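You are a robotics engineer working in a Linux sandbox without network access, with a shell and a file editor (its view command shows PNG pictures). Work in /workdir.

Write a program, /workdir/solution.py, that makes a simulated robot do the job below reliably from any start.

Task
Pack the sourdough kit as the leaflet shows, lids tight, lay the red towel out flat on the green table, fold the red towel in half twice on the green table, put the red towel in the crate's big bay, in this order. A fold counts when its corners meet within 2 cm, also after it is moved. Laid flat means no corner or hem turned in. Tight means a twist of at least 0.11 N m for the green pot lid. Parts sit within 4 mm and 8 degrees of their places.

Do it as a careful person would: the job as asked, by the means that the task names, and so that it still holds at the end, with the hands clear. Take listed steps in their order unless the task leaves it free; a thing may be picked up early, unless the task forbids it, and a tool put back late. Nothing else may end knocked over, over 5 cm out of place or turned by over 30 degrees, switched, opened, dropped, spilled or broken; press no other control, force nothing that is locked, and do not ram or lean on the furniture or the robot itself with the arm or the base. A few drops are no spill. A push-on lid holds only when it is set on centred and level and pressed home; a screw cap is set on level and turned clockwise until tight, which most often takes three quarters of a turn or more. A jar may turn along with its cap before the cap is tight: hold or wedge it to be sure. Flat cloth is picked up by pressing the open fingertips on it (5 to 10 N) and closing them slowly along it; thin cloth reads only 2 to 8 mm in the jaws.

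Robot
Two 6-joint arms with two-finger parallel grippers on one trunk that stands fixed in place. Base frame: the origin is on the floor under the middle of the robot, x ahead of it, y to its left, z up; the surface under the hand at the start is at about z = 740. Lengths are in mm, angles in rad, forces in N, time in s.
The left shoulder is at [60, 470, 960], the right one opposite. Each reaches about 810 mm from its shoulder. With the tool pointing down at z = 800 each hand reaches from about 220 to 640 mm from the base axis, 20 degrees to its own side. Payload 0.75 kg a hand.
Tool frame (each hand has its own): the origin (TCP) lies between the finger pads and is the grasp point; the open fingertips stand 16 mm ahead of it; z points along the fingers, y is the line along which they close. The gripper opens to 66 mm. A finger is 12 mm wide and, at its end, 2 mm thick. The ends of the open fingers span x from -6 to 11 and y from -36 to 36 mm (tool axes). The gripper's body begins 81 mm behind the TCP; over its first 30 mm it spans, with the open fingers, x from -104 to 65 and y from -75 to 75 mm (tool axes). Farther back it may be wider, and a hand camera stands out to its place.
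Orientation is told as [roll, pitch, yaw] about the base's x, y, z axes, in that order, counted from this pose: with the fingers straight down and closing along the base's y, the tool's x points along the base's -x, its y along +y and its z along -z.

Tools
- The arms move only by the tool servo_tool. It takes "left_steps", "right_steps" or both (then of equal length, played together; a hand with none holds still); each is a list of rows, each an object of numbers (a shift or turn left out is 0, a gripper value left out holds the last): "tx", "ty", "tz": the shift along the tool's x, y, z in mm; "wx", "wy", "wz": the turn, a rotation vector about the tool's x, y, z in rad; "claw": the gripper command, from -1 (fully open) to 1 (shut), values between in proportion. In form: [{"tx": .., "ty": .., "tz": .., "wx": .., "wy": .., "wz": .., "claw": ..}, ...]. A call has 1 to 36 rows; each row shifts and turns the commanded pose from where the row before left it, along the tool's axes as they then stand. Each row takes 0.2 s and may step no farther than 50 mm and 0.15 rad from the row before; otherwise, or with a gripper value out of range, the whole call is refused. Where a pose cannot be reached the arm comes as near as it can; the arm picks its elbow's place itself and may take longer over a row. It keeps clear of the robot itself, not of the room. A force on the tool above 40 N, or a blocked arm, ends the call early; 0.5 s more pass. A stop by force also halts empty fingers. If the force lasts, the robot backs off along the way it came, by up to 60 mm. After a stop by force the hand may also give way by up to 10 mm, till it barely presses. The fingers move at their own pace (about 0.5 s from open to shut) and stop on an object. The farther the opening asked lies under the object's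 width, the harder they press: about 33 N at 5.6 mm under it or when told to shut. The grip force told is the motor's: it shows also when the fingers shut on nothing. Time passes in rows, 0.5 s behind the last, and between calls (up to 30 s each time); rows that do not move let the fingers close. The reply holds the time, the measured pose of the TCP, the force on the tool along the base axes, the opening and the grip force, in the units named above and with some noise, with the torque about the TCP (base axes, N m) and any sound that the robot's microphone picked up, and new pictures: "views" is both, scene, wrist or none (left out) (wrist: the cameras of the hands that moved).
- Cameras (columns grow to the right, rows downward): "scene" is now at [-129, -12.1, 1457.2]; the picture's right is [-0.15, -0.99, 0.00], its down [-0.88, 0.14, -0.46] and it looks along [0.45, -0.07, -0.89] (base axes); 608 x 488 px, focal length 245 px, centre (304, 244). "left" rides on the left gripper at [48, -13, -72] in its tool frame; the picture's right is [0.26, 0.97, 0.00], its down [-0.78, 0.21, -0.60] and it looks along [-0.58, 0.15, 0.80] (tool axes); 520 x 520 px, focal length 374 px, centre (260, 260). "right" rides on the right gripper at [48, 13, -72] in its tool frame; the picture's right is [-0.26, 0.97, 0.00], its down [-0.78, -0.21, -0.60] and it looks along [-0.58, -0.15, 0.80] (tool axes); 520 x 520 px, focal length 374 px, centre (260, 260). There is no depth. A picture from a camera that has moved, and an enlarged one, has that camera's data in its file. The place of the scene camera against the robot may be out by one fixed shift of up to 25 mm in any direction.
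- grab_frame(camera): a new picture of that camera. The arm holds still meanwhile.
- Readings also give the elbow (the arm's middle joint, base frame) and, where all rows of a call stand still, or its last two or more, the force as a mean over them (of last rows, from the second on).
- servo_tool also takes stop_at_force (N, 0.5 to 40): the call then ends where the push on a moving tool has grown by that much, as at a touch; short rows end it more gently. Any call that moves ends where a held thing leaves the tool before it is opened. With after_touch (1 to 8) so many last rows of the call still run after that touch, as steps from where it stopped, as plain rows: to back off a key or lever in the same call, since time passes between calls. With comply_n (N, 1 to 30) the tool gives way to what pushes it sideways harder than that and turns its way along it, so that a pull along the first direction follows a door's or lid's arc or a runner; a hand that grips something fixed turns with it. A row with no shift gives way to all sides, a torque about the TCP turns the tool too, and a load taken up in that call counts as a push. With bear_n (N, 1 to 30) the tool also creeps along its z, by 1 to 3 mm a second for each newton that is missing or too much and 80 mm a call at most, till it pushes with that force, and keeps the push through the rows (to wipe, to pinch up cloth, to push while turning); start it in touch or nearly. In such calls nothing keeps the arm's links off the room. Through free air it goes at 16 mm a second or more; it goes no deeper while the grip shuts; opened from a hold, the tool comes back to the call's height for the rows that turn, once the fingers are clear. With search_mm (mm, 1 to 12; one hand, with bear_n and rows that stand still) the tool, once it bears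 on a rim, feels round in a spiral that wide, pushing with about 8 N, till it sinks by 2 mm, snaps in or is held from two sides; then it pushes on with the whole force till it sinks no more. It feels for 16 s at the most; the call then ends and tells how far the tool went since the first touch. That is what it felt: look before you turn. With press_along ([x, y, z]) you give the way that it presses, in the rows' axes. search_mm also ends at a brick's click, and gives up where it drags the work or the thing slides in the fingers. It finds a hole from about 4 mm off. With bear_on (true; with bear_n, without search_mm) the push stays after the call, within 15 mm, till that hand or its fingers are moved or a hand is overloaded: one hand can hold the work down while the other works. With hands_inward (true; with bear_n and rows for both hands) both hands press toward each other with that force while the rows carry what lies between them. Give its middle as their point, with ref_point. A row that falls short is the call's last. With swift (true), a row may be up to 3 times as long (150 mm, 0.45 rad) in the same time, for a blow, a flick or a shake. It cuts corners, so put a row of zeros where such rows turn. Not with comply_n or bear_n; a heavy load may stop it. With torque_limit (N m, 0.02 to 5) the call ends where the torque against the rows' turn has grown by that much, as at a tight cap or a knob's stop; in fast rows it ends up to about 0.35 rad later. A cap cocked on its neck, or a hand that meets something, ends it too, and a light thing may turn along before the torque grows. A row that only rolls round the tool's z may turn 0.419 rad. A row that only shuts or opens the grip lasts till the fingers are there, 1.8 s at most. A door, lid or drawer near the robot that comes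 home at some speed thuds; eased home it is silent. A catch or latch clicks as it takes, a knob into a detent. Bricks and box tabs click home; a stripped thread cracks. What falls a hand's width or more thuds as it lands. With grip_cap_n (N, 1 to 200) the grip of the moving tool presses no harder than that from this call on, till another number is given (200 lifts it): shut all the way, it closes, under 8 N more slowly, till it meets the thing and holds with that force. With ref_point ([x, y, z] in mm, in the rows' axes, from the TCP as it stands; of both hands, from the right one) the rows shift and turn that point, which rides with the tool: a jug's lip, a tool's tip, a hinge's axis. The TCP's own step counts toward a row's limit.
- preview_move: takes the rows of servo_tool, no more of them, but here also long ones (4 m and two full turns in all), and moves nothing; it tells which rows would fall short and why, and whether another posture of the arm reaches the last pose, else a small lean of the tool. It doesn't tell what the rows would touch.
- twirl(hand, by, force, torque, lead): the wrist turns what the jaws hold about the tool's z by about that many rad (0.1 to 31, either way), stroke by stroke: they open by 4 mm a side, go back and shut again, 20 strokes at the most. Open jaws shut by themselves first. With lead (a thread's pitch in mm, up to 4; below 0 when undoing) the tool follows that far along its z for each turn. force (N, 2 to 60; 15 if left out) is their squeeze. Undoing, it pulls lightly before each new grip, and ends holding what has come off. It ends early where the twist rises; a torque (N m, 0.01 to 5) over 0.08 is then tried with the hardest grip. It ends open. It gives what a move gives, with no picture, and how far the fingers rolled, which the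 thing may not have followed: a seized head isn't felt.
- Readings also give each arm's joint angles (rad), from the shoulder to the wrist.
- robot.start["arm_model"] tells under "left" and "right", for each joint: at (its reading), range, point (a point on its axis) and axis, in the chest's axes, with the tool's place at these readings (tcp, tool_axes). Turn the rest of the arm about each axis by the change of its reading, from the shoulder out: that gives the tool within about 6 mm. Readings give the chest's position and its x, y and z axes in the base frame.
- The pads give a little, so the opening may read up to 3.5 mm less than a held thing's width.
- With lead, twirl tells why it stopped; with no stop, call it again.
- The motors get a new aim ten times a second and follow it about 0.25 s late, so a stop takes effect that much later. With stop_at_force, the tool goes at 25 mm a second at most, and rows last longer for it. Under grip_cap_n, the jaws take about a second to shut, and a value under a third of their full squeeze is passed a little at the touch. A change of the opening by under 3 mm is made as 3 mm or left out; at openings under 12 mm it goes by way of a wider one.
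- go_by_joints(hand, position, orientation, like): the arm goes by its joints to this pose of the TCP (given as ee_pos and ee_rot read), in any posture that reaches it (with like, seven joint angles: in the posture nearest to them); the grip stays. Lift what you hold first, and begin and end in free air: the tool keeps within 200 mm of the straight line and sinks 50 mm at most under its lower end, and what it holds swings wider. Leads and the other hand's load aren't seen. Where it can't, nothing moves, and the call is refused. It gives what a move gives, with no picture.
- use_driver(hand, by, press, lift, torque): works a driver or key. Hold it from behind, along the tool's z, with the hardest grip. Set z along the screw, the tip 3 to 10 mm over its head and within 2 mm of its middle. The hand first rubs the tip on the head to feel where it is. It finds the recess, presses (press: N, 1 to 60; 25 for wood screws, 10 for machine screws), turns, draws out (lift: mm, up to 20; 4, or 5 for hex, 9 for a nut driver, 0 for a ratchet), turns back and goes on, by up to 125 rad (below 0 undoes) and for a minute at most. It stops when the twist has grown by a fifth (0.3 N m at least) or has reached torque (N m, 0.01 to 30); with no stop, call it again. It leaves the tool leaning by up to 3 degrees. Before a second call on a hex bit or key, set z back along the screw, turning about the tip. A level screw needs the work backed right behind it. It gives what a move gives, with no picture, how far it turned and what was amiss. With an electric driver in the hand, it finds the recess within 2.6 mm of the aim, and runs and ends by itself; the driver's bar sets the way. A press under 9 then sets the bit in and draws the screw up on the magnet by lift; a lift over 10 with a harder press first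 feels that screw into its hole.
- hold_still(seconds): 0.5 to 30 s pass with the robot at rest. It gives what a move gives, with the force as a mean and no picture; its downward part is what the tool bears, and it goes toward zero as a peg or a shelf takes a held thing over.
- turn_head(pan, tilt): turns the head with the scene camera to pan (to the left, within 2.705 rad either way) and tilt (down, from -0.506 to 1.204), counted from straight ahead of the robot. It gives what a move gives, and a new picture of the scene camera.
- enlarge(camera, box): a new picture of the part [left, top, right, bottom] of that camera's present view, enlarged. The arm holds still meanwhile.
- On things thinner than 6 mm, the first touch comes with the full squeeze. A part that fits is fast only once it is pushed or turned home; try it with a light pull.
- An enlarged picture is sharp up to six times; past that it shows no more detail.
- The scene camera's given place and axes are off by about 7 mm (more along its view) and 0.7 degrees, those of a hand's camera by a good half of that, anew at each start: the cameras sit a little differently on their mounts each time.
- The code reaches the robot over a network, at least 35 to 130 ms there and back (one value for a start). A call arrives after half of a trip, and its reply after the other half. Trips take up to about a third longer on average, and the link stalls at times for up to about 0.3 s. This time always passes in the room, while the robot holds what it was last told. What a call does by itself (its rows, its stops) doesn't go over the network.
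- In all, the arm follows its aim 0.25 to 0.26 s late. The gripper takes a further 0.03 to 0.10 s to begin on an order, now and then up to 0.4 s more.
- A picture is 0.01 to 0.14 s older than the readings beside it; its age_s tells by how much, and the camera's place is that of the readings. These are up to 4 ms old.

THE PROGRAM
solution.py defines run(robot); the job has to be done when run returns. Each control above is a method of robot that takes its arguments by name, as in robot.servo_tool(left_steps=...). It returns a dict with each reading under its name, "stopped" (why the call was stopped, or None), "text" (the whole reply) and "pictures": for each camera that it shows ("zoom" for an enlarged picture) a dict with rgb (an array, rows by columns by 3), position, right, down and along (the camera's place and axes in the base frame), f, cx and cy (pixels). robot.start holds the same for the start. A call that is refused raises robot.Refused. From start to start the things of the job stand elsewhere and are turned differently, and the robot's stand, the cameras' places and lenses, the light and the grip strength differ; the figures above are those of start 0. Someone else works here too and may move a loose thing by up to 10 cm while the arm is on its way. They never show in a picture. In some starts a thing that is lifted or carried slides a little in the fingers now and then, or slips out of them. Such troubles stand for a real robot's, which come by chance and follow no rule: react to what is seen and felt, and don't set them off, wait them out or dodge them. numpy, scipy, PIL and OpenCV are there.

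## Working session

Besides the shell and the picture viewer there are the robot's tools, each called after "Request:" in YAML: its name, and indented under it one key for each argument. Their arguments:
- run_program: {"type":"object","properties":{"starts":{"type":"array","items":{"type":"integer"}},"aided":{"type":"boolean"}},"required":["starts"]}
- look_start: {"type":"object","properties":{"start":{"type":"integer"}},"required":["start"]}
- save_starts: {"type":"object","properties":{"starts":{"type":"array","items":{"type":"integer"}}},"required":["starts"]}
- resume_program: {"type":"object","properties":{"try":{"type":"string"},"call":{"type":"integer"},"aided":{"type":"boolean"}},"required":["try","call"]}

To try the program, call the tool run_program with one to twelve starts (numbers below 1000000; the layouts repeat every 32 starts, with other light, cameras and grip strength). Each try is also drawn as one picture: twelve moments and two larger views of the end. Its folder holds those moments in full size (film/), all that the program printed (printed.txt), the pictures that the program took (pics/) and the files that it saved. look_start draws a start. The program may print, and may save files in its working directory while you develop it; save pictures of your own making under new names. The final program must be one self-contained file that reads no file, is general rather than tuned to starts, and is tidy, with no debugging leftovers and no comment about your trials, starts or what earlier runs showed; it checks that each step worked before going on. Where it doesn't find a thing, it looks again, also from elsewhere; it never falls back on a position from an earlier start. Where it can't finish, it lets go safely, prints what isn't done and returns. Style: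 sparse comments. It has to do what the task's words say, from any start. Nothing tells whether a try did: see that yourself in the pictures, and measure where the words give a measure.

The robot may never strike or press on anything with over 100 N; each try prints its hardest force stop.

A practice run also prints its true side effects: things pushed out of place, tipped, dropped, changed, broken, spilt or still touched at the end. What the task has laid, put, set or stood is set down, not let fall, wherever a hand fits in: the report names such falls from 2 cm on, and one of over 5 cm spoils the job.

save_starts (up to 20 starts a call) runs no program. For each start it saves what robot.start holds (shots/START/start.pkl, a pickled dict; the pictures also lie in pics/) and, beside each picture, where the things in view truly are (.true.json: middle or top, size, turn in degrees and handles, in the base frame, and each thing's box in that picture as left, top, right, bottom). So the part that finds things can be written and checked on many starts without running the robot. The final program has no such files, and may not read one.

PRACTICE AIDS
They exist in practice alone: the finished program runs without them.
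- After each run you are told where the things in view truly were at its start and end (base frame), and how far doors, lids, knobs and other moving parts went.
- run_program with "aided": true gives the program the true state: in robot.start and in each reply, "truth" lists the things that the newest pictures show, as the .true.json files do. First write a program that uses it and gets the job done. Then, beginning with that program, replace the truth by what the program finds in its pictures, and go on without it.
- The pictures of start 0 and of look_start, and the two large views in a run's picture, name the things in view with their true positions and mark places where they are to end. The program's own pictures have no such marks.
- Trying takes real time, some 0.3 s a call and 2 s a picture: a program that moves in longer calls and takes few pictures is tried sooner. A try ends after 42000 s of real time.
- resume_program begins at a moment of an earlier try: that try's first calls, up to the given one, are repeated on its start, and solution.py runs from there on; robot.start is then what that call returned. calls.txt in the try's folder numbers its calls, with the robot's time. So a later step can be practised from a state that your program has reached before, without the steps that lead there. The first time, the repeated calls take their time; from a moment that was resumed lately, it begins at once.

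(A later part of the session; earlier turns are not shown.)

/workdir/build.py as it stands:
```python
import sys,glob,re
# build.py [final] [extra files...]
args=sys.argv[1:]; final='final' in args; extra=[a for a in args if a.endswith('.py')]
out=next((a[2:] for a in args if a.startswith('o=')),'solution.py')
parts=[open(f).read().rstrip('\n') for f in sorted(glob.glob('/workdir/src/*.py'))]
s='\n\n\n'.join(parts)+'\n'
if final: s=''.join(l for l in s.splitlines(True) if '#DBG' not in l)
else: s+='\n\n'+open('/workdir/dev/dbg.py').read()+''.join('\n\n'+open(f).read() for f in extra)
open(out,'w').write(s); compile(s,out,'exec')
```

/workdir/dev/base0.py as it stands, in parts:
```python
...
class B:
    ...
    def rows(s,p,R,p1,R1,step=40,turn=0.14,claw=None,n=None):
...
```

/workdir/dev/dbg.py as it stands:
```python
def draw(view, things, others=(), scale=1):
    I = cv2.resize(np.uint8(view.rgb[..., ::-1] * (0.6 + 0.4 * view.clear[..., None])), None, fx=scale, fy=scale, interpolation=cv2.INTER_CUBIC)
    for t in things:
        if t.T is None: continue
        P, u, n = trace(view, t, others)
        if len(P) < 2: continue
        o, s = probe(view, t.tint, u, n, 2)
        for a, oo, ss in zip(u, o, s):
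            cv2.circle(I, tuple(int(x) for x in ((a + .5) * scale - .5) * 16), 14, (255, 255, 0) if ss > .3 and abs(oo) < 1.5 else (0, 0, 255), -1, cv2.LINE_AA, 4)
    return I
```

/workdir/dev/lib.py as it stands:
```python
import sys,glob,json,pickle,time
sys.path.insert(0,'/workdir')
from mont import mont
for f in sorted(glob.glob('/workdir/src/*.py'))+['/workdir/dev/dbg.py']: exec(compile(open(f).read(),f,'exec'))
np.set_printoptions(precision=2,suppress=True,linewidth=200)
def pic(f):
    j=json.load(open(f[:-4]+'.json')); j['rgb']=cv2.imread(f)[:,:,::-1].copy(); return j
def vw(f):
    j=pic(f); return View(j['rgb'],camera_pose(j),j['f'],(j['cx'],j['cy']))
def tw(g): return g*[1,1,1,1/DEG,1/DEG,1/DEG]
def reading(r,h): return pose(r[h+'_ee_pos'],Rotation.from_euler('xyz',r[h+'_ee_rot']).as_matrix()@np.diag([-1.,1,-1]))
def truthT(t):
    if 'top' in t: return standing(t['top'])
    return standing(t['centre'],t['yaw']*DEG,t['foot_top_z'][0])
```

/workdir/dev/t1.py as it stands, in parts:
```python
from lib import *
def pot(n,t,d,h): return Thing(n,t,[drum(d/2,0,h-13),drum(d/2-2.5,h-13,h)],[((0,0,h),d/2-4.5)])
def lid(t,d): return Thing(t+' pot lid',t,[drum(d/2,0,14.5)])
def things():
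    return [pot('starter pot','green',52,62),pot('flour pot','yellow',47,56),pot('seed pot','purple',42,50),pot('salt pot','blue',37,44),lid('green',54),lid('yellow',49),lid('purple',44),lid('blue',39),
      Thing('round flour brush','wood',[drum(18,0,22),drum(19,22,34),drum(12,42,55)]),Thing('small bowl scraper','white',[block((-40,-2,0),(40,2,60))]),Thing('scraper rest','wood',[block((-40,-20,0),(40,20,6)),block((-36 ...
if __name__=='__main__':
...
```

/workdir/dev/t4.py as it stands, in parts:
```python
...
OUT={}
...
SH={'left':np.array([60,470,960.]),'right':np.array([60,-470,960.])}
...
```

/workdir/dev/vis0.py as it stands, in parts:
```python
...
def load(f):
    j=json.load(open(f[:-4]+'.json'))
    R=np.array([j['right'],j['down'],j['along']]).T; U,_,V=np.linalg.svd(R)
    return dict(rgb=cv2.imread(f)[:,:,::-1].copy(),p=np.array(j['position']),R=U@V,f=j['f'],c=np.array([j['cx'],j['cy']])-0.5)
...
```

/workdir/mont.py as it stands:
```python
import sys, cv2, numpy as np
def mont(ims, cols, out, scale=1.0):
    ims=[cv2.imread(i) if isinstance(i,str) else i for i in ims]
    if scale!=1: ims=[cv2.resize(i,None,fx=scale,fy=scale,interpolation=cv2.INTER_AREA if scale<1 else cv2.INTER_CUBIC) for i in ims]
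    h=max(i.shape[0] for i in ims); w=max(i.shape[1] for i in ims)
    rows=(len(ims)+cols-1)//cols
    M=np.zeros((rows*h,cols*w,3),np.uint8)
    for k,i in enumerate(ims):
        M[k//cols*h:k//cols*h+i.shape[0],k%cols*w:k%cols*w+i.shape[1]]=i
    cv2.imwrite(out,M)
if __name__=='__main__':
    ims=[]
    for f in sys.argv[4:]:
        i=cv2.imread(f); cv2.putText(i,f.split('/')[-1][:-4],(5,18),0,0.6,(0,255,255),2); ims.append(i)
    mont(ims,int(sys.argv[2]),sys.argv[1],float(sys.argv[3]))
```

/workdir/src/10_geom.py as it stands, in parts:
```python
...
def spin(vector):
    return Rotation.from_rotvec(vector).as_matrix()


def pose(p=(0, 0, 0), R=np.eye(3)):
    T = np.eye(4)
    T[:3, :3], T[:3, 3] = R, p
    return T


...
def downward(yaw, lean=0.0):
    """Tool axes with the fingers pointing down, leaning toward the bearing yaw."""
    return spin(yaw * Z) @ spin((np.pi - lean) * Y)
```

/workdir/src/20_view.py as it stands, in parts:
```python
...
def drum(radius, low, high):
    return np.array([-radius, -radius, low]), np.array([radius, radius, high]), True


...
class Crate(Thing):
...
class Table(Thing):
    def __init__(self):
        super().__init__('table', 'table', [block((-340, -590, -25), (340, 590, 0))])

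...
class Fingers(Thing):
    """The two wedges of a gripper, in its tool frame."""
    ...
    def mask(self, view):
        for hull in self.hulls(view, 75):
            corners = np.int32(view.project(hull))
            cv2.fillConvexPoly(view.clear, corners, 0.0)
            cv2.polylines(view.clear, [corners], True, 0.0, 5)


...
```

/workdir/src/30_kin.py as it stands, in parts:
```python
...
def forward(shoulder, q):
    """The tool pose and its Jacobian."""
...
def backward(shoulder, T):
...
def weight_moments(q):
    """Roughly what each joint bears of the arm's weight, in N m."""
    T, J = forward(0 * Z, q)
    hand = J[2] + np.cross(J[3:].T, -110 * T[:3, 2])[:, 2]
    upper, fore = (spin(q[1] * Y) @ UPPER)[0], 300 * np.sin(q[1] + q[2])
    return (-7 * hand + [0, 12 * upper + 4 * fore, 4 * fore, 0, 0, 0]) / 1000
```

```bash
cd /workdir/dev && cat >> t4.py <<'E'
sig=np.array([3]*6+z*6+[30]*3+z*3+[.7]*3+[.3]*3+z*18)
for k in ((3,'right'),(24,'left'),(1,'right')):
    J,y=D[k]; w=np.ones(len(y))
    for _ in range(5): x=np.linalg.solve(J.T@(w[:,None]*J)+np.diag(sig**-2),J.T@(w*y)); w=1/(1+((y-J@x)/3)**2)
    r=(y-J@x).reshape(-1,6); rows=[]
    for i,o in enumerate(OUT[k]):
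        q=backward(SH[k[1]],o[0]); T,Jm=forward(0*Z,q); m=np.cross(Jm[3:].T,T[:3,0])[:,2]; n=np.cross(Jm[3:].T,T[:3,2])[:,2]
        rows.append((n[3]-0.2*m[3],(q/DEG).round().astype(int),np.linalg.solve(J[6*i:6*i+6,:6],r[i]).round(1),(r[i]*W).round(1),m[3:5],n[3:5]))
    print(k)
    for r in sorted(rows,key=lambda r:r[0]): print(*r[1:])
E
python3 t4.py x | tail -51
```

```text
(3, 'right')
[ 52 -20 130 -33  70  96] [ 0.7 -4.5  1.8  1.   0.5 -0.7] [-11.8  -5.8   8.2   2.   -0.6   0.8] [ 0.81 -0.08] [-0.48  0.04]
[ 24  22  73 -26  89  97] [-0.1  0.5 -0.7 -0.1  0.3 -0.1] [ 2.3 -0.2  0.  -0.1  0.  -0.1] [ 0.89 -0.12] [-0.44  0.06]
[ 26 -13 129 -32  64  99] [-1.8 -1.4 -1.9  3.4  1.7 -3.4] [-0.3 -0.3 11.1  2.4  0.8 -1. ] [ 0.78 -0.14] [-0.42  0.07]
[ 16  19 104 -30  59 101] [ 0.1  0.1  0.1 -0.1 -0.1  0.1] [-0.1  0.2 -1.  -0.   0.   0. ] [ 0.76 -0.16] [-0.37  0.08]
[ 16  26  70 -17  84  92] [-0.   0.3 -0.5 -0.1  0.3  0.1] [ 1.3 -0.4  0.3 -0.1 -0.  -0.2] [ 0.95 -0.03] [-0.29  0.01]
[ 14 -12 117 -23  61  64] [-3.2 -0.7 -1.6  4.   0.8 -4.3] [ 0.9 -7.6  8.8  2.7  0.4 -0.6] [0.72 0.4 ] [-0.33 -0.19]
[ 10   5 114 -24  59  89] [ 0.1  0.1 -0.2  0.1  0.2  0.2] [-0.   1.   0.1  0.1  0.1 -0.2] [0.79 0.02] [-0.3 -0. ]
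[  7  -3 109 -19  69  79] [ 0.2  0.2 -0.5  0.4  0.7  1.4] [-0.1  2.1  0.6  0.5  0.1 -1.4] [0.87 0.18] [-0.29 -0.05]
[  2  16 102 -21  57  78] [ 0.2 -0.   0.2 -0.3 -0.2  0.5] [-0.2  0.8 -0.6 -0.2 -0.1 -0.1] [0.77 0.19] [-0.27 -0.06]
[ 15  -8 132 -33  37  64] [-0.2 -0.4  0.4  0.5 -0.5 -1.2] [-1.   0.3  0.2  0.1 -0.1  0.8] [0.48 0.37] [-0.28 -0.23]
[ 15 -11 115 -12  67  53] [-2.8 -2.2  0.5  3.   0.2 -3.6] [-4.7 -7.7  7.9  2.4 -0.3  0. ] [0.71 0.58] [-0.19 -0.16]
[-14  12  83   5  86  87] [-0.1 -0.5  0.9  0.2 -0.6  1. ] [-1.9  0.3 -1.1  0.2 -0.1 -1.2] [0.99 0.04] [0.09 0.01]
[ -4  -6 121  -4  46  13] [-0.2 -0.1  0.2  0.3 -0.4 -1.1] [ 0.2 -0.3 -0.2 -0.1 -0.2  0.7] [0.16 0.92] [-0.05 -0.33]
[-14  14 101   0  60   7] [ 0.   0.4 -0.6  0.   0.3 -0.5] [ 2.  -0.1  0.  -0.   0.1  0.5] [0.11 0.99] [ 0.  -0.1]
[-13  27  71   0  86 -21] [ 0.   1.1 -1.8  0.1  1.1 -0.6] [ 3.8 -0.6  0.2  0.2  0.3  0.7] [-0.35  0.93] [-0.01  0.07]
[-13   4 120  10  42 -31] [-0.1 -0.3  0.5  0.4 -0.5 -1.2] [-0.8  0.2 -0.2 -0.1 -0.4  0.7] [-0.32  0.83] [ 0.1  -0.22]
(24, 'left')
[ 18  29  88 -31  72 112] [ 0.1 -0.   0.3 -0.2 -0.2  0.1] [-0.5 -0.1 -1.  -0.1  0.   0.2] [ 0.76 -0.33] [-0.44  0.2 ]
[ 14  13  97 -18  69  80] [ 0.   0.2 -0.2 -0.   0.  -0. ] [ 0.8  0.3 -0.5 -0.   0.   0. ] [0.86 0.17] [-0.27 -0.02]
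[ 16  10  93 -14  73  69] [-0.2  0.  -0.1  0.1 -0.1 -0.1] [ 0.6 -0.7 -0.2  0.2 -0.  -0.1] [0.86 0.35] [-0.22 -0.07]
[  8  -9 134 -32  35  59] [ 0.4  0.3 -0.2 -0.5  0.4  0.9] [ 0.4  1.  -0.2 -0.2  0.1 -0.3] [0.42 0.44] [-0.24 -0.24]
[ 3 13 84 -9 78 59] [ 0.1  0.5 -0.8 -0.1  0.5  0. ] [ 1.8  0.6  0.2 -0.1  0.2 -0.1] [0.83 0.5 ] [-0.16 -0.08]
[ -1  17 103 -10  48  33] [-0.2 -0.  -0.1  0.2  0.1 -0.3] [-0.2 -1.1  0.5  0.1  0.1 -0. ] [0.39 0.81] [-0.11 -0.19]
[ -3 -39 141  -8  52  16] [-0.6 -0.2  0.1  0.6 -0.1 -1. ] [-0.4 -0.5  0.1  0.2 -0.1  0.2] [0.19 0.86] [-0.1  -0.43]
[ -2   1 107  -3  63  17] [-0.4 -0.   0.1  0.5 -0.2 -0.6] [-0.1 -1.4 -0.6  0.4 -0.   0. ] [0.25 0.95] [-0.04 -0.13]
[-7 18 81 -1 81 16] [ 0.2  0.6 -1.  -0.1  0.8  0.4] [ 2.   1.1  0.4 -0.1  0.4 -0.2] [0.28 0.96] [-0.01  0.  ]
[-10 -27 134   0  45   0] [-0.3 -0.1  0.   0.4  0.  -0.7] [-0.5 -0.7  0.3  0.1 -0.1  0.2] [-0.    0.88] [-0.01 -0.47]
[-12  -6 123   3  38  -7] [ 0.5 -0.5  0.6 -1.  -0.4  1.2] [-1.4  1.5  0.3 -0.5 -0.3 -0.2] [-0.07  0.9 ] [ 0.02 -0.42]
[-25 -18 121   5  60 -17] [-0.3 -0.1  0.1  0.3 -0.  -0.6] [-0.6 -0.6  0.1  0.2 -0.1  0.1] [-0.24  0.91] [ 0.07 -0.3 ]
[ -8   4  99   5  73 -48] [ 2.9 -1.3  1.7 -2.4 -1.4  3.6] [-2.9 11.9 -0.2 -2.3 -0.6 -0.3] [-0.71  0.66] [ 0.09 -0.09]
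[-27  14  83   8  80 -70] [-0.4  0.3 -0.2  0.4  0.2 -0.4] [-0.3 -1.5 -1.2  0.5  0.1  0. ] [-0.92  0.33] [ 0.13 -0.05]
[-25  21  89  21  65 -82] [ 0.3 -0.2  0.1 -0.5 -0.2  0.4] [ 0.4  0.7  0.5 -0.5  0.  -0. ] [-0.85  0.13] [ 0.3  -0.04]
[ -44    7   97   31   81 -103] [ 0.9 -0.9  0.6 -0.6 -0.7  0.5] [ 0.6  4.9  1.8 -1.   0.   0.3] [-0.82 -0.2 ] [0.49 0.12]
(1, 'right')
[ 44 -10 117  -4  72  81] [-1.3 -4.1  4.6  0.8 -3.5 -2.8] [ -6.5 -11.3  -2.1   2.5  -1.6   1.3] [0.94 0.16] [-0.07 -0.02]
[ 39 -18 131  -4  57  22] [-0.7 -0.  -0.1  0.4  0.3 -1.8] [ 1.  -1.8  0.7  0.   0.2  0.9] [0.31 0.91] [-0.05 -0.18]
[ 43 -14 132  -5  45  16] [-0.   0.  -0.1  0.2  0.1 -0.5] [0.  0.5 0.5 0.  0.1 0.4] [0.19 0.92] [-0.06 -0.29]
[ 29 -20 131   1  52   0] [-0.2  0.2 -0.2  0.2  0.2 -0.8] [ 0.5  0.1  0.  -0.   0.1  0.5] [0.01 0.95] [ 0.01 -0.3 ]
[ 21  -2 115   7  67 -86] [ 0.  -0.   0.   0.  -0.2  0.1] [ 0.3  0.3 -0.1  0.  -0.1 -0.1] [-0.91  0.07] [ 0.1 -0. ]
[ 15  -8 121   8  66 -85] [-0.1 -0.1 -0.1  0.   0.1 -0.1] [ 0.1 -0.5  0.7  0.  -0.  -0. ] [-0.9   0.08] [ 0.12 -0.01]
[ 25   8 113  13  58 -84] [-0.   0.1 -0.1  0.1 -0.  -0. ] [ 0.4  0.4 -0.   0.1 -0.  -0.1] [-0.83  0.1 ] [ 0.16 -0.02]
[ 11   4 102  15  70 -75] [ 0.  -0.5  0.4 -0.1 -0.3  0.2] [-1.3 -0.6  1.1 -0.1 -0.3 -0.2] [-0.88  0.24] [ 0.24 -0.06]
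[   8  -19  121   18   81 -102] [ 0.1 -0.3  0.  -0.1  0.1  0.3] [-0.8 -0.1  1.1 -0.1 -0.1 -0.2] [-0.92 -0.2 ] [0.29 0.06]
[   3    0  116   24   69 -104] [-0.1 -0.   0.2  0.2 -0.2 -0.2] [-0.2  0.1 -0.5  0.1 -0.1 -0.1] [-0.83 -0.23] [0.34 0.1 ]
[   7   11  117   35   63 -119] [-0.   0.1  0.   0.2 -0.2 -0.2] [ 0.3  0.3 -0.9  0.1 -0.  -0. ] [-0.67 -0.41] [0.4  0.24]
[  -2   -8  135   39   59 -112] [ 0.  -0.   0.1  0.2  0.  -0.2] [-0.3  0.6  0.2  0.2 -0.   0.1] [-0.67 -0.32] [0.43 0.2 ]
[  -5   -9  123   31   71 -102] [-0.   0.   0.1  0.  -0.  -0.1] [-0.1 -0.1 -0.4  0.   0.  -0. ] [-0.8  -0.19] [0.44 0.12]
[ -16   -2  108   27   80 -104] [-0.   0.   0.1 -0.  -0.  -0. ] [-0.2 -0.1 -0.7  0.   0.1 -0. ] [-0.85 -0.22] [0.44 0.12]
[ -28  -13  124   31   79 -113] [ 0.2 -0.1 -0.1 -0.1  0.1  0.4] [-0.3  0.6  0.4 -0.   0.3 -0.1] [-0.77 -0.34] [0.46 0.22]
[ -21   -2  110   31   78 -102] [ 0.   0.3 -0.2 -0.1  0.1 -0.1] [ 0.6 -0.3 -0.8  0.   0.1  0.2] [-0.82 -0.18] [0.48 0.12]
```

```bash
cd /workdir/dev && cat > t7.py <<'E'
from t1 import *
OUT={}
for f in('cal_1.pkl','cal_11.pkl'): OUT.update(pickle.load(open(f,'rb'))[0])
SH={'left':np.array([60,470,960.]),'right':np.array([60,-470,960.])}; ims=[]
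for s,h,q1 in ((3,'right',52),(3,'right',26),(3,'right',14),(24,'left',-8),(1,'right',44),(24,'left',-44)):
    d=f'/workdir/runs/006_start{s}'; L=pickle.load(open(d+'/log.pkl','rb')); TR={t['name']:t for t in L[1][2]['truth']}
    TH=things(); c=Crate(); c.name='sourdough kit crate'; tb=Table(); tb.name='green table'
    for t in TH+[c,tb]: t.T=truthT(TR[t.name])
    F=sorted(glob.glob(f'{d}/pics/*{h}.png'))[1:]; F=F[:1]+F[4:]
    for f,o in zip(F,OUT[s,h]):
        if round(backward(SH[h],o[0])[0]/DEG)==q1:
            v=vw(f); v.T=o[3]; Fingers(66).mask(v); v.T=o[1]; ims.append(draw(v,TH+[c,tb],TH,1.2)[:450]); print(f,pic(f)['age_s'])
mont(ims,3,'/workdir/v/a.png')
E
python3 t7.py
```

```text
/workdir/runs/006_start3/pics/036_right.png 0.03
/workdir/runs/006_start3/pics/023_right.png 0.032
/workdir/runs/006_start3/pics/034_right.png 0.045
/workdir/runs/006_start24/pics/014_left.png 0.128
/workdir/runs/006_start1/pics/019_right.png 0.023
/workdir/runs/006_start24/pics/020_left.png 0.116
```

View /workdir/v/a.png

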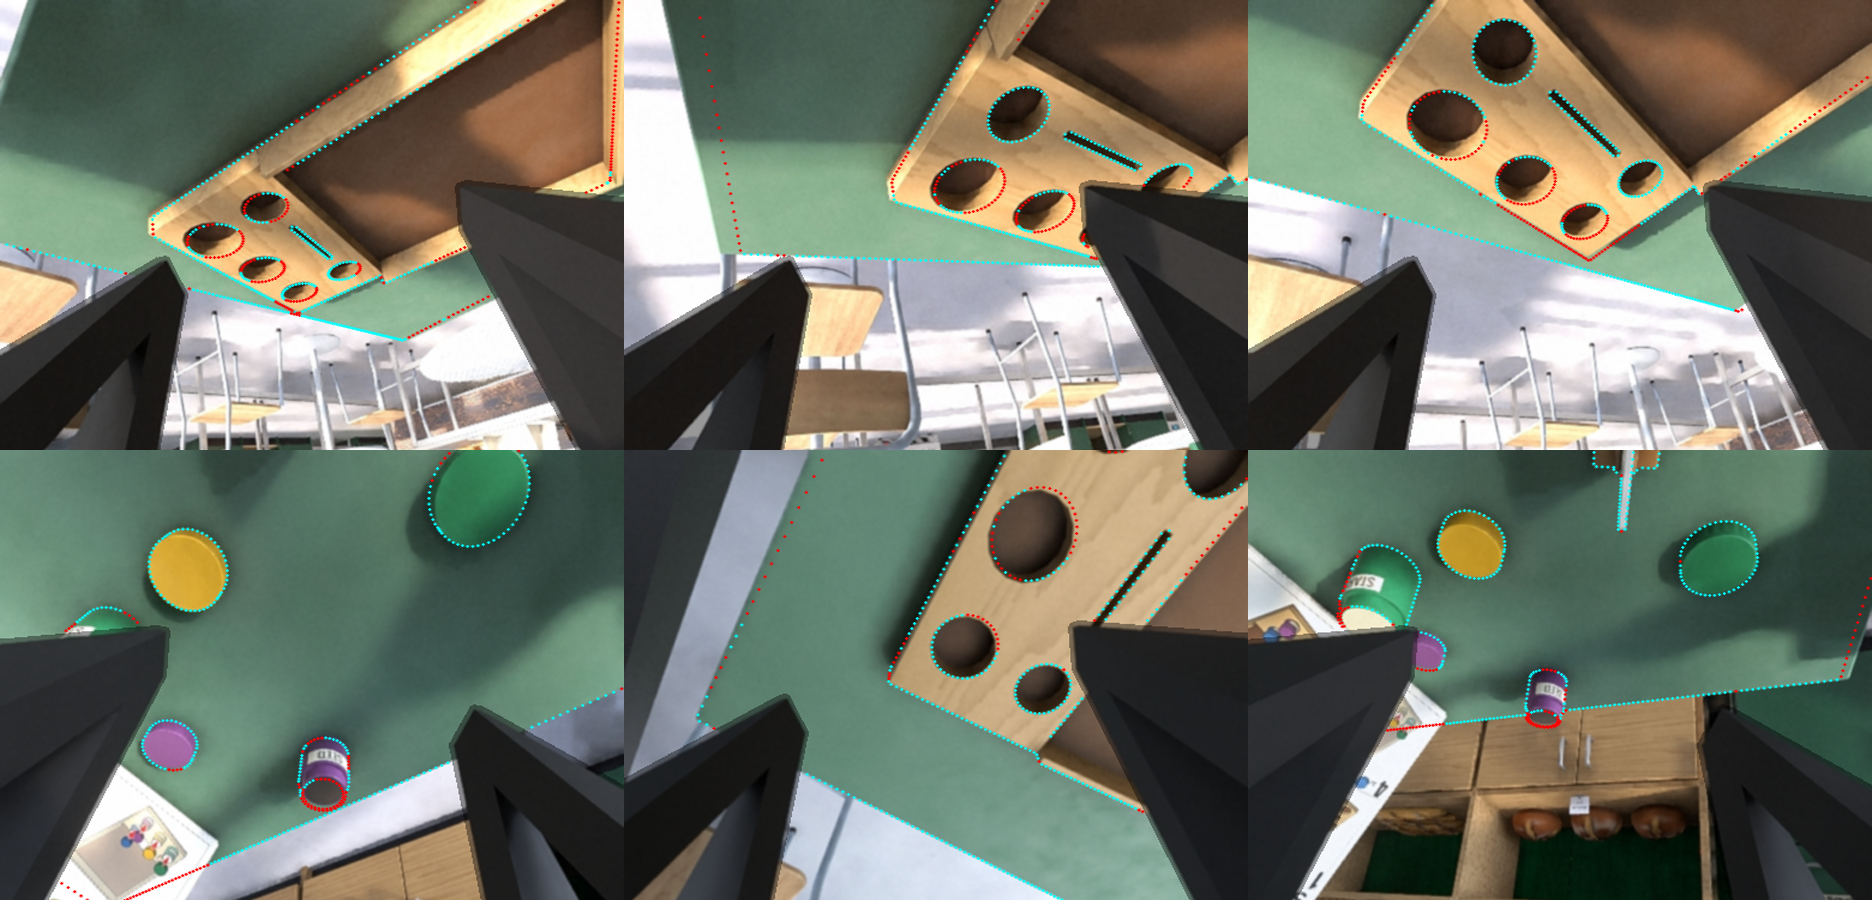

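```bash
cd /workdir/dev && sed -i 's/block((-340, -590, -25), (340, 590, 0))/block((-350, -600, -25), (350, 600, 0))/' ../src/20_view.py && python3 - <<'E'
s=open('t1.py').read()
s=s.replace("drum(d/2,0,h-13),drum(d/2-2.5,h-13,h)","drum(d/2,0.6,h-13.6),drum(d/2-2.5,h-14,h-.5)").replace("[drum(18,0,22),drum(19,22,34),drum(12,42,55)]","[drum(18.2,0,22),drum(19,22,31.5),drum(12.3,42,53.5)]")
open('t1.py','w').write(s)
E
export OMP_NUM_THREADS=1 OPENBLAS_NUM_THREADS=1 && (python3 t3.py 11 15 23 24 > /tmp/o2 & python3 t3.py 1 3 5 8 > /tmp/o1; wait); python3 t4.py base | head -37; cat > t8.py <<'E'
from lib import *
ST=[]
for f in('cal_1.pkl','cal_11.pkl'): ST+=pickle.load(open(f,'rb'))[1]
for n in sorted(set(n for n,_ in ST)):
    A=np.vstack([a for m,a in ST if m==n]); r=np.hypot(A[:,0],A[:,1])
    if 'table' in n: key=np.c_[np.sign(A[:,0])*(abs(A[:,0])>349.9),np.sign(A[:,1])*(abs(A[:,1])>599.9)]
    elif 'scraper' in n: key=np.c_[abs(A[:,0])>39.9,np.where(abs(A[:,2]-A[:,2].round())<1e-6,A[:,2].round(),-1)]
    else: key=np.c_[r.round(1),np.where(abs(A[:,2]*10-(A[:,2]*10).round())<1e-6,A[:,2].round(1),-1)]
    print(n,[(*k.tolist(),round(float(np.median(A[(key==k).all(1),3])),2)) for k in np.unique(key,axis=0) if (key==k).all(1).sum()>150])
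E
python3 t8.py
```

```text
off [0.57 0.72 0.74 0.1  0.09 0.09] [0.94 1.02 0.95 0.13 0.13 0.1 ]
[-0.19  0.24 -0.19  0.41  0.41 -0.45  0.09 -0.39  0.04 -0.07 -0.22 -0.  ]
[0.89 0.6  0.81 1.99 1.61 1.8  1.23 0.97 0.87 0.17 0.09 0.02]
(1, 'left') [ 0.54  0.51 -0.68 -0.76  1.76 -0.02  2.77 -1.51  0.19  0.22  0.26  0.19  0.14 -0.18 -0.  ] [0.37 0.46 0.42 0.1  0.1  0.1 ]
(1, 'right') [-0.92 -0.08  0.41  2.89  1.74  2.38  8.32 -2.3   1.61  0.26 -0.03  0.34 -0.09 -0.24  0.02] [0.22 0.38 0.48 0.08 0.1  0.06]
(3, 'left') [-0.29  0.04 -0.    0.56  0.75 -0.29  3.59 -0.11 -1.3   0.46 -0.76 -0.28 -0.01 -0.27 -0.  ] [0.7  0.41 0.47 0.13 0.1  0.06]
(3, 'right') [-0.47  0.13 -0.12  1.82 -0.61  1.47 -2.81 -2.25  0.42  0.42  0.52  0.21 -0.14 -0.3   0.01] [0.38 0.42 0.41 0.09 0.09 0.09]
(5, 'left') [-1.2   0.34 -0.44  3.77  0.18  1.22 -0.31 -3.42 -0.    1.08 -0.23  0.13 -0.08 -0.06  0.01] [0.55 0.56 0.71 0.13 0.19 0.08]
(5, 'right') [ 0.77 -0.11  0.47 -1.73  0.31 -5.1   3.88  0.76  0.86  0.87  0.12  0.02 -0.02 -0.3  -0.05] [0.49 0.7  0.32 0.14 0.11 0.14]
(8, 'left') [ 0.79  0.08 -0.01 -2.04 -2.1  -1.94 -7.03  0.76  0.06  0.92 -0.44  0.05 -0.17 -0.17 -0.02] [0.2  0.34 0.53 0.06 0.1  0.09]
(8, 'right') [-0.57 -0.11 -0.03  2.3   1.42  1.4   3.78 -3.52 -1.36  0.31  0.11 -0.26  0.03 -0.19  0.01] [0.47 0.46 0.59 0.03 0.08 0.1 ]
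(11, 'left') [ 0.61  0.14 -0.03 -1.4  -0.43  1.78 -0.61 -0.65  0.26  0.93 -0.31 -0.18 -0.07 -0.14  0.02] [0.55 0.53 0.73 0.16 0.21 0.09]
(11, 'right') [-0.79 -0.15 -0.07  2.05  1.   -1.57  2.18 -0.27 -1.69  0.22 -0.48 -0.14 -0.31 -0.06 -0.02] [0.41 0.57 0.94 0.1  0.1  0.08]
(15, 'left') [ 0.31  0.16  0.25 -0.49 -0.22 -2.13  0.05 -0.14  1.43  0.75  0.22 -0.09 -0.03 -0.34 -0.02] [0.4  0.44 0.38 0.08 0.07 0.05]
(15, 'right') [-0.65 -0.19  0.2   1.71 -1.07  1.46 -2.96 -0.65 -0.71  0.27  0.29  0.31 -0.07 -0.12  0.01] [0.32 0.32 0.25 0.1  0.08 0.13]
(23, 'left') [ 0.55 -0.02  0.09 -1.48  0.13 -0.58  0.74  0.61  0.07  0.68 -0.49 -0.15  0.   -0.26 -0.01] [0.49 0.65 0.66 0.15 0.06 0.12]
(23, 'right') [-0.92  0.1   0.07  2.94  3.05 -1.13 10.48 -3.17  0.8   0.41  0.66  0.18  0.09 -0.24 -0.01] [0.29 0.52 0.64 0.09 0.08 0.08]
(24, 'left') [ 0.74  0.28 -0.11 -2.66  2.34 -0.92  8.07  2.79  1.48  0.8  -0.33  0.42  0.17 -0.29 -0.01] [0.34 0.87 0.49 0.2  0.09 0.12]
(24, 'right') [ 0.02  0.08  0.05 -0.72 -2.2  -1.99 -7.43  2.02  0.21  0.27  0.07 -0.43  0.12 -0.36 -0.02] [0.58 0.73 0.72 0.13 0.09 0.09]
base [0.37 0.47 0.47 0.1  0.09 0.08] [0.44 0.55 0.58 0.12 0.11 0.1 ]
[-0.09  0.08  0.    0.42  0.38 -0.37  1.42 -0.69  0.15  0.55 -0.05  0.02 -0.03 -0.22 -0.  ]
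[0.69 0.18 0.27 2.   1.44 1.9  4.93 1.83 0.97 0.29 0.39 0.24 0.12 0.09 0.02]
basetool [0.37 0.46 0.47 0.09 0.09 0.08] [0.44 0.54 0.58 0.12 0.11 0.1 ]
[-0.1   0.08  0.01  0.42  0.38 -0.37  1.48 -0.7   0.39  0.68 -0.07  0.22 -0.03 -0.22 -0.  ]
[0.69 0.19 0.27 2.   1.45 1.89 4.9  1.89 1.34 0.39 0.47 0.67 0.12 0.09 0.02]
flex [0.36 0.46 0.43 0.09 0.08 0.08] [0.43 0.55 0.57 0.11 0.1  0.09]
[-0.1   0.   -0.08  0.43  0.36 -0.38  0.    0.01  0.04  0.15 -0.13  0.    1.69 -0.75  0.24  0.59 -0.07  0.01 -0.02 -0.23 -0.  ]
[0.69 0.27 0.38 2.01 1.45 1.88 0.   0.03 0.12 0.46 0.34 0.   5.16 1.82 1.17 0.33 0.4  0.32 0.11 0.08 0.02]
play [0.36 0.48 0.48 0.1  0.08 0.08] [0.45 0.55 0.58 0.12 0.11 0.09]
[-0.09  0.07  0.01  0.42  0.38 -0.38  1.48 -0.71  0.16  0.58 -0.06  0.02 -0.02 -0.22 -0.    0.    0.    0.    0.02 -0.02  0.  ]
[0.68 0.18 0.28 2.   1.44 1.89 4.99 1.85 1.06 0.31 0.38 0.29 0.11 0.09 0.02 0.   0.01 0.01 0.08 0.03 0.  ]
lash [0.35 0.47 0.45 0.1  0.08 0.08] [0.44 0.53 0.55 0.11 0.11 0.09]
[-0.09  0.07  0.03  0.42  0.37 -0.37  1.47 -0.74  0.22  0.55 -0.05  0.04 -0.03 -0.23 -0.    0.01 -0.   -0.   -0.   -0.    0.02]
[0.69 0.2  0.28 2.   1.44 1.89 5.05 1.85 0.95 0.32 0.41 0.21 0.12 0.09 0.02 0.02 0.03 0.02 0.03 0.01 0.04]
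all [0.3  0.45 0.37 0.08 0.07 0.07] [0.38 0.5  0.44 0.1  0.09 0.09]
[-0.05 -0.15 -0.46  0.4   0.39 -0.34  0.    0.02  0.16  0.14 -0.07  0.    1.96 -0.78  0.81  0.06  0.1  -0.05  0.83 -0.09  0.52  0.   -0.26 -0.04  0.06  0.04  0.09 -0.02 -0.01  0.02  0.   -0.   -0.01
 -0.03 -0.03  0.    0.   -0.01 -0.01 -0.   -0.01  0.  ]
blue pot lid [(19.5, -1.0, -0.19), (19.5, 0.0, -0.13), (19.5, 14.5, -0.14)]
flour pot [(19.0, 56.0, 0.02), (23.5, -1.0, 0.11), (23.5, 0.6, -0.3), (23.5, 42.4, -0.08)]
green pot lid [(27.0, -1.0, -0.09), (27.0, 0.0, -0.2), (27.0, 14.5, -0.2)]
green table [(-1.0, -0.0, -0.31), (0.0, -1.0, -0.1), (0.0, 1.0, -0.15), (1.0, -0.0, -0.2)]
purple pot lid [(22.0, -1.0, -0.3), (22.0, -0.0, -0.13), (22.0, 14.5, -0.24)]
round flour brush [(12.3, -1.0, 0.32), (12.3, 53.5, 0.24), (18.2, -1.0, 0.14), (18.2, -0.0, -0.31), (19.0, -1.0, -0.06), (19.0, 22.0, -0.17), (19.0, 31.5, 0.02)]
salt pot [(14.0, 44.0, 0.16), (18.5, -1.0, -0.4), (18.5, 0.6, -0.49), (18.5, 30.4, -0.21)]
scraper rest [(0.0, 0.0, -0.12), (0.0, 6.0, -0.09), (1.0, 0.0, -0.46), (1.0, 3.0, -0.59), (1.0, 6.0, -0.26)]
seed pot [(16.5, 50.0, 0.47), (18.5, -1.0, -0.22), (18.5, 49.5, -0.4), (21.0, -1.0, -0.12), (21.0, 0.6, -0.42), (21.0, 36.4, -0.23)]
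small bowl scraper [(0.0, 60.0, -0.05), (1.0, -1.0, -0.07)]
starter pot [(21.5, 62.0, 0.06), (26.0, -1.0, -0.26), (26.0, 0.6, -0.3), (26.0, 48.4, -0.24)]
yellow pot lid [(24.5, -1.0, -0.08), (24.5, 0.0, -0.03), (24.5, 14.5, -0.09)]Exception ignored on flushing sys.stdout:
BrokenPipeError: [Errno 32] Broken pipe
```

```bash
cd /workdir/dev
cat > t9.py <<'E'
from lib import *
SH={'left':np.array([60,470,960.]),'right':np.array([60,-470,960.])}
for s in (1,3,5,8,11):
    L=pickle.load(open(f'../runs/006_start{s}/log.pkl','rb')); st=pickle.load(open(f'../shots/{s}/start.pkl','rb'))
    for h in SH:
        C=pose(st[h+'_ee_pos'],downward(0)); D=[]; TA=[]
        for n,k,r,dt in L:
            if h+'_steps' not in k: continue
            if any('out of reach' in x for x in r): break
            for row in k[h+'_steps']:
                C=C@pose([row.get(a,0) for a in('tx','ty','tz')],spin([row.get(a,0) for a in('wx','wy','wz')]))
            if h+'_mean force' not in r: continue
            q=backward(SH[h],reading(r,h)); g=weight_moments(q); J=forward(0*Z,q)[1]
            tau=J.T@np.r_[np.array(r[h+'_ft_force'])/1000,r[h+'_ft_torque']]; TA.append(tau)
            D.append((1000*(backward(SH[h],C)-q),np.c_[np.diag(tau),np.diag(g)[:,[1,2,3,4]],1000*np.linalg.inv(J)[:,:3]]))
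        y=np.concatenate([d[0] for d in D]); F=np.vstack([d[1] for d in D]); x=np.linalg.lstsq(F,y)[0]
        print(s,h[0],x.round(1),(y-F@x).reshape(-1,6).std(0).round(1),np.std(TA,0))
for d,t in zip(D,TA): print((d[0]-d[1][:,6:]@x[6:]).round(1),t)
E
python3 t9.py
```

```text
1 l [ -3.7   4.9  -3.4   0.3  -0.9 -49.7  -0.1  -3.9  -3.  -21.9  -3.1  -0.8  -6.1] [3.  4.6 2.6 3.8 3.1 4.2] [0.38 0.22 1.53 0.19 0.9  0.08]
1 r [ -5.2   3.1  -4.3   2.6   0.1 -49.6  -1.3  -3.9 -15.9  -6.6  -4.7   1.  -11.4] [3.9 5.5 2.6 3.6 2.4 4.5] [0.4  0.44 1.61 0.28 0.85 0.07]
3 l [  1.5   9.5  -4.9   3.3   0.7 -56.3  -1.8  -2.9 -26.5 -35.3  -2.2  -1.1 -10. ] [4.4 8.2 5.3 2.9 3.7 4.9] [0.4  0.51 1.92 0.21 1.14 0.05]
3 r [ -7.8  12.5  -4.4  -1.1  -0.3 -75.9  -1.7  -3.6 -16.6 -35.3  -3.1  -0.2  -5.4] [4.6 9.  5.6 3.5 6.9 4.9] [0.34 0.36 1.84 0.19 1.13 0.06]
5 l [  1.5  -2.6  -5.5   7.2   2.1 -68.4   0.3  -3.8  -3.   -9.3  -4.7   0.2  -9.4] [4.4 7.  5.4 2.7 4.7 4.8] [0.49 0.41 1.41 0.23 0.9  0.07]
5 r [ -5.8  -5.5  -4.3   0.7   0.6 -69.4  -0.7  -3.2 -14.1   8.1  -1.1  -0.3  -5.5] [5.6 4.9 3.7 1.9 3.5 4.3] [0.28 0.54 1.22 0.18 0.58 0.08]
8 l [ -6.1  -1.8  -4.6   4.6  -0.1 -82.4  -0.4  -4.7 -21.9 -30.5  -3.1   1.1  -8.5] [4.8 6.7 4.8 3.1 3.5 4. ] [0.49 0.52 1.45 0.18 0.81 0.07]
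8 r [ -1.    8.5  -3.9  -0.4   1.1 -43.1  -1.7  -4.2 -14.5  -1.8  -2.8  -0.7  -7.3] [ 4.2 10.5  6.1  2.2  4.3  2.9] [0.73 0.45 1.96 0.17 1.46 0.06]
11 l [-10.5   1.1  -3.9  11.    0.5 -65.5  -0.8  -4.6 -21.4  -8.3  -2.6   1.1  -8.5] [5.  7.4 3.9 4.5 2.9 7.3] [0.41 0.36 1.75 0.16 1.01 0.07]
11 r [ -2.8  -6.7  -2.7  -5.    1.1 -78.   -1.3  -2.9 -15.  -18.7  -2.9  -0.6  -8.1] [3.1 8.9 5.5 3.1 4.3 4.3] [0.7  0.63 1.49 0.19 1.21 0.05]
[-2.3 -2.9  2.   3.9 -1.3 -7.1] [ 0.72  0.58  2.23 -0.37  1.78  0.11]
[-2.1 -3.3  2.4  2.  -1.7 -7. ] [ 0.6   0.46  1.95 -0.38  1.65  0.08]
[-2.5 -3.5  1.   2.  -0.2 -6.6] [ 0.68  0.2   2.07 -0.34  1.88  0.09]
[-2.2 -4.5  2.3  0.  -1.  -6.6] [-0.37 -0.09 -0.35 -0.12 -0.35  0.05]
[-1.5  1.6  1.6 -4.5 -1.5  7.8] [ 0.11 -0.38  0.47  0.    0.5   0.  ]
[-7.4  2.3 -4.4 -1.3 -1.3  0.9] [ 0.76  0.62  2.4   0.15  2.06 -0.05]
[  1.7 -26.2  13.4   1.   -7.9  -2.1] [-0.61  0.12 -2.34  0.   -1.91  0.05]
[-4.6  8.6 -5.9 -1.2  9.4 -1.1] [ 0.17 -1.01 -0.83  0.28 -0.2   0.04]
[ -4.3 -23.8 -10.1  -7.1   3.4   7.6] [ 0.2   1.78  0.99 -0.12 -0.18 -0.03]
[-5.2 -0.  -5.8  4.2  3.5  8. ] [ 2.14  1.15  2.6  -0.08  2.59 -0.05]
[ -3.1 -17.9  -0.7   0.7  -2.4   3.4] [-0.49  1.57  1.4  -0.14  0.31 -0.02]
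[-5.6  1.9 -7.7  2.6  0.9 -6.2] [ 0.96  0.47  2.45 -0.15  1.58  0.02]
[ -0.7   5.  -16.3   3.3   9.3   1. ] [-0.8   0.48  2.02  0.1   1.44 -0.02]
[-7.6 -1.  -3.1  6.9 -2.1 -9.3] [ 0.89  0.04  1.86 -0.2   1.12  0.01]
[ -0.2   6.1 -15.9  -2.6   7.8   4.2] [ 0.23  1.05  2.83 -0.24  2.46 -0.05]
[-10.6 -14.4   1.9   0.    6.2  -5.3] [-0.59  0.18 -1.82  0.21 -1.33  0.01]
[-3.   1.1 -5.1  3.7  3.1 -3.6] [ 0.21  0.22  2.15  0.03  1.47 -0.07]
[ -8.    3.8  -6.1   1.3   2.1 -10.6] [ 0.43  0.6   2.48 -0.38  1.66  0.06]
[-5.   2.  -8.   2.7  5.  -0.8] [-0.4   0.3   1.41 -0.12  1.05 -0.03]
```

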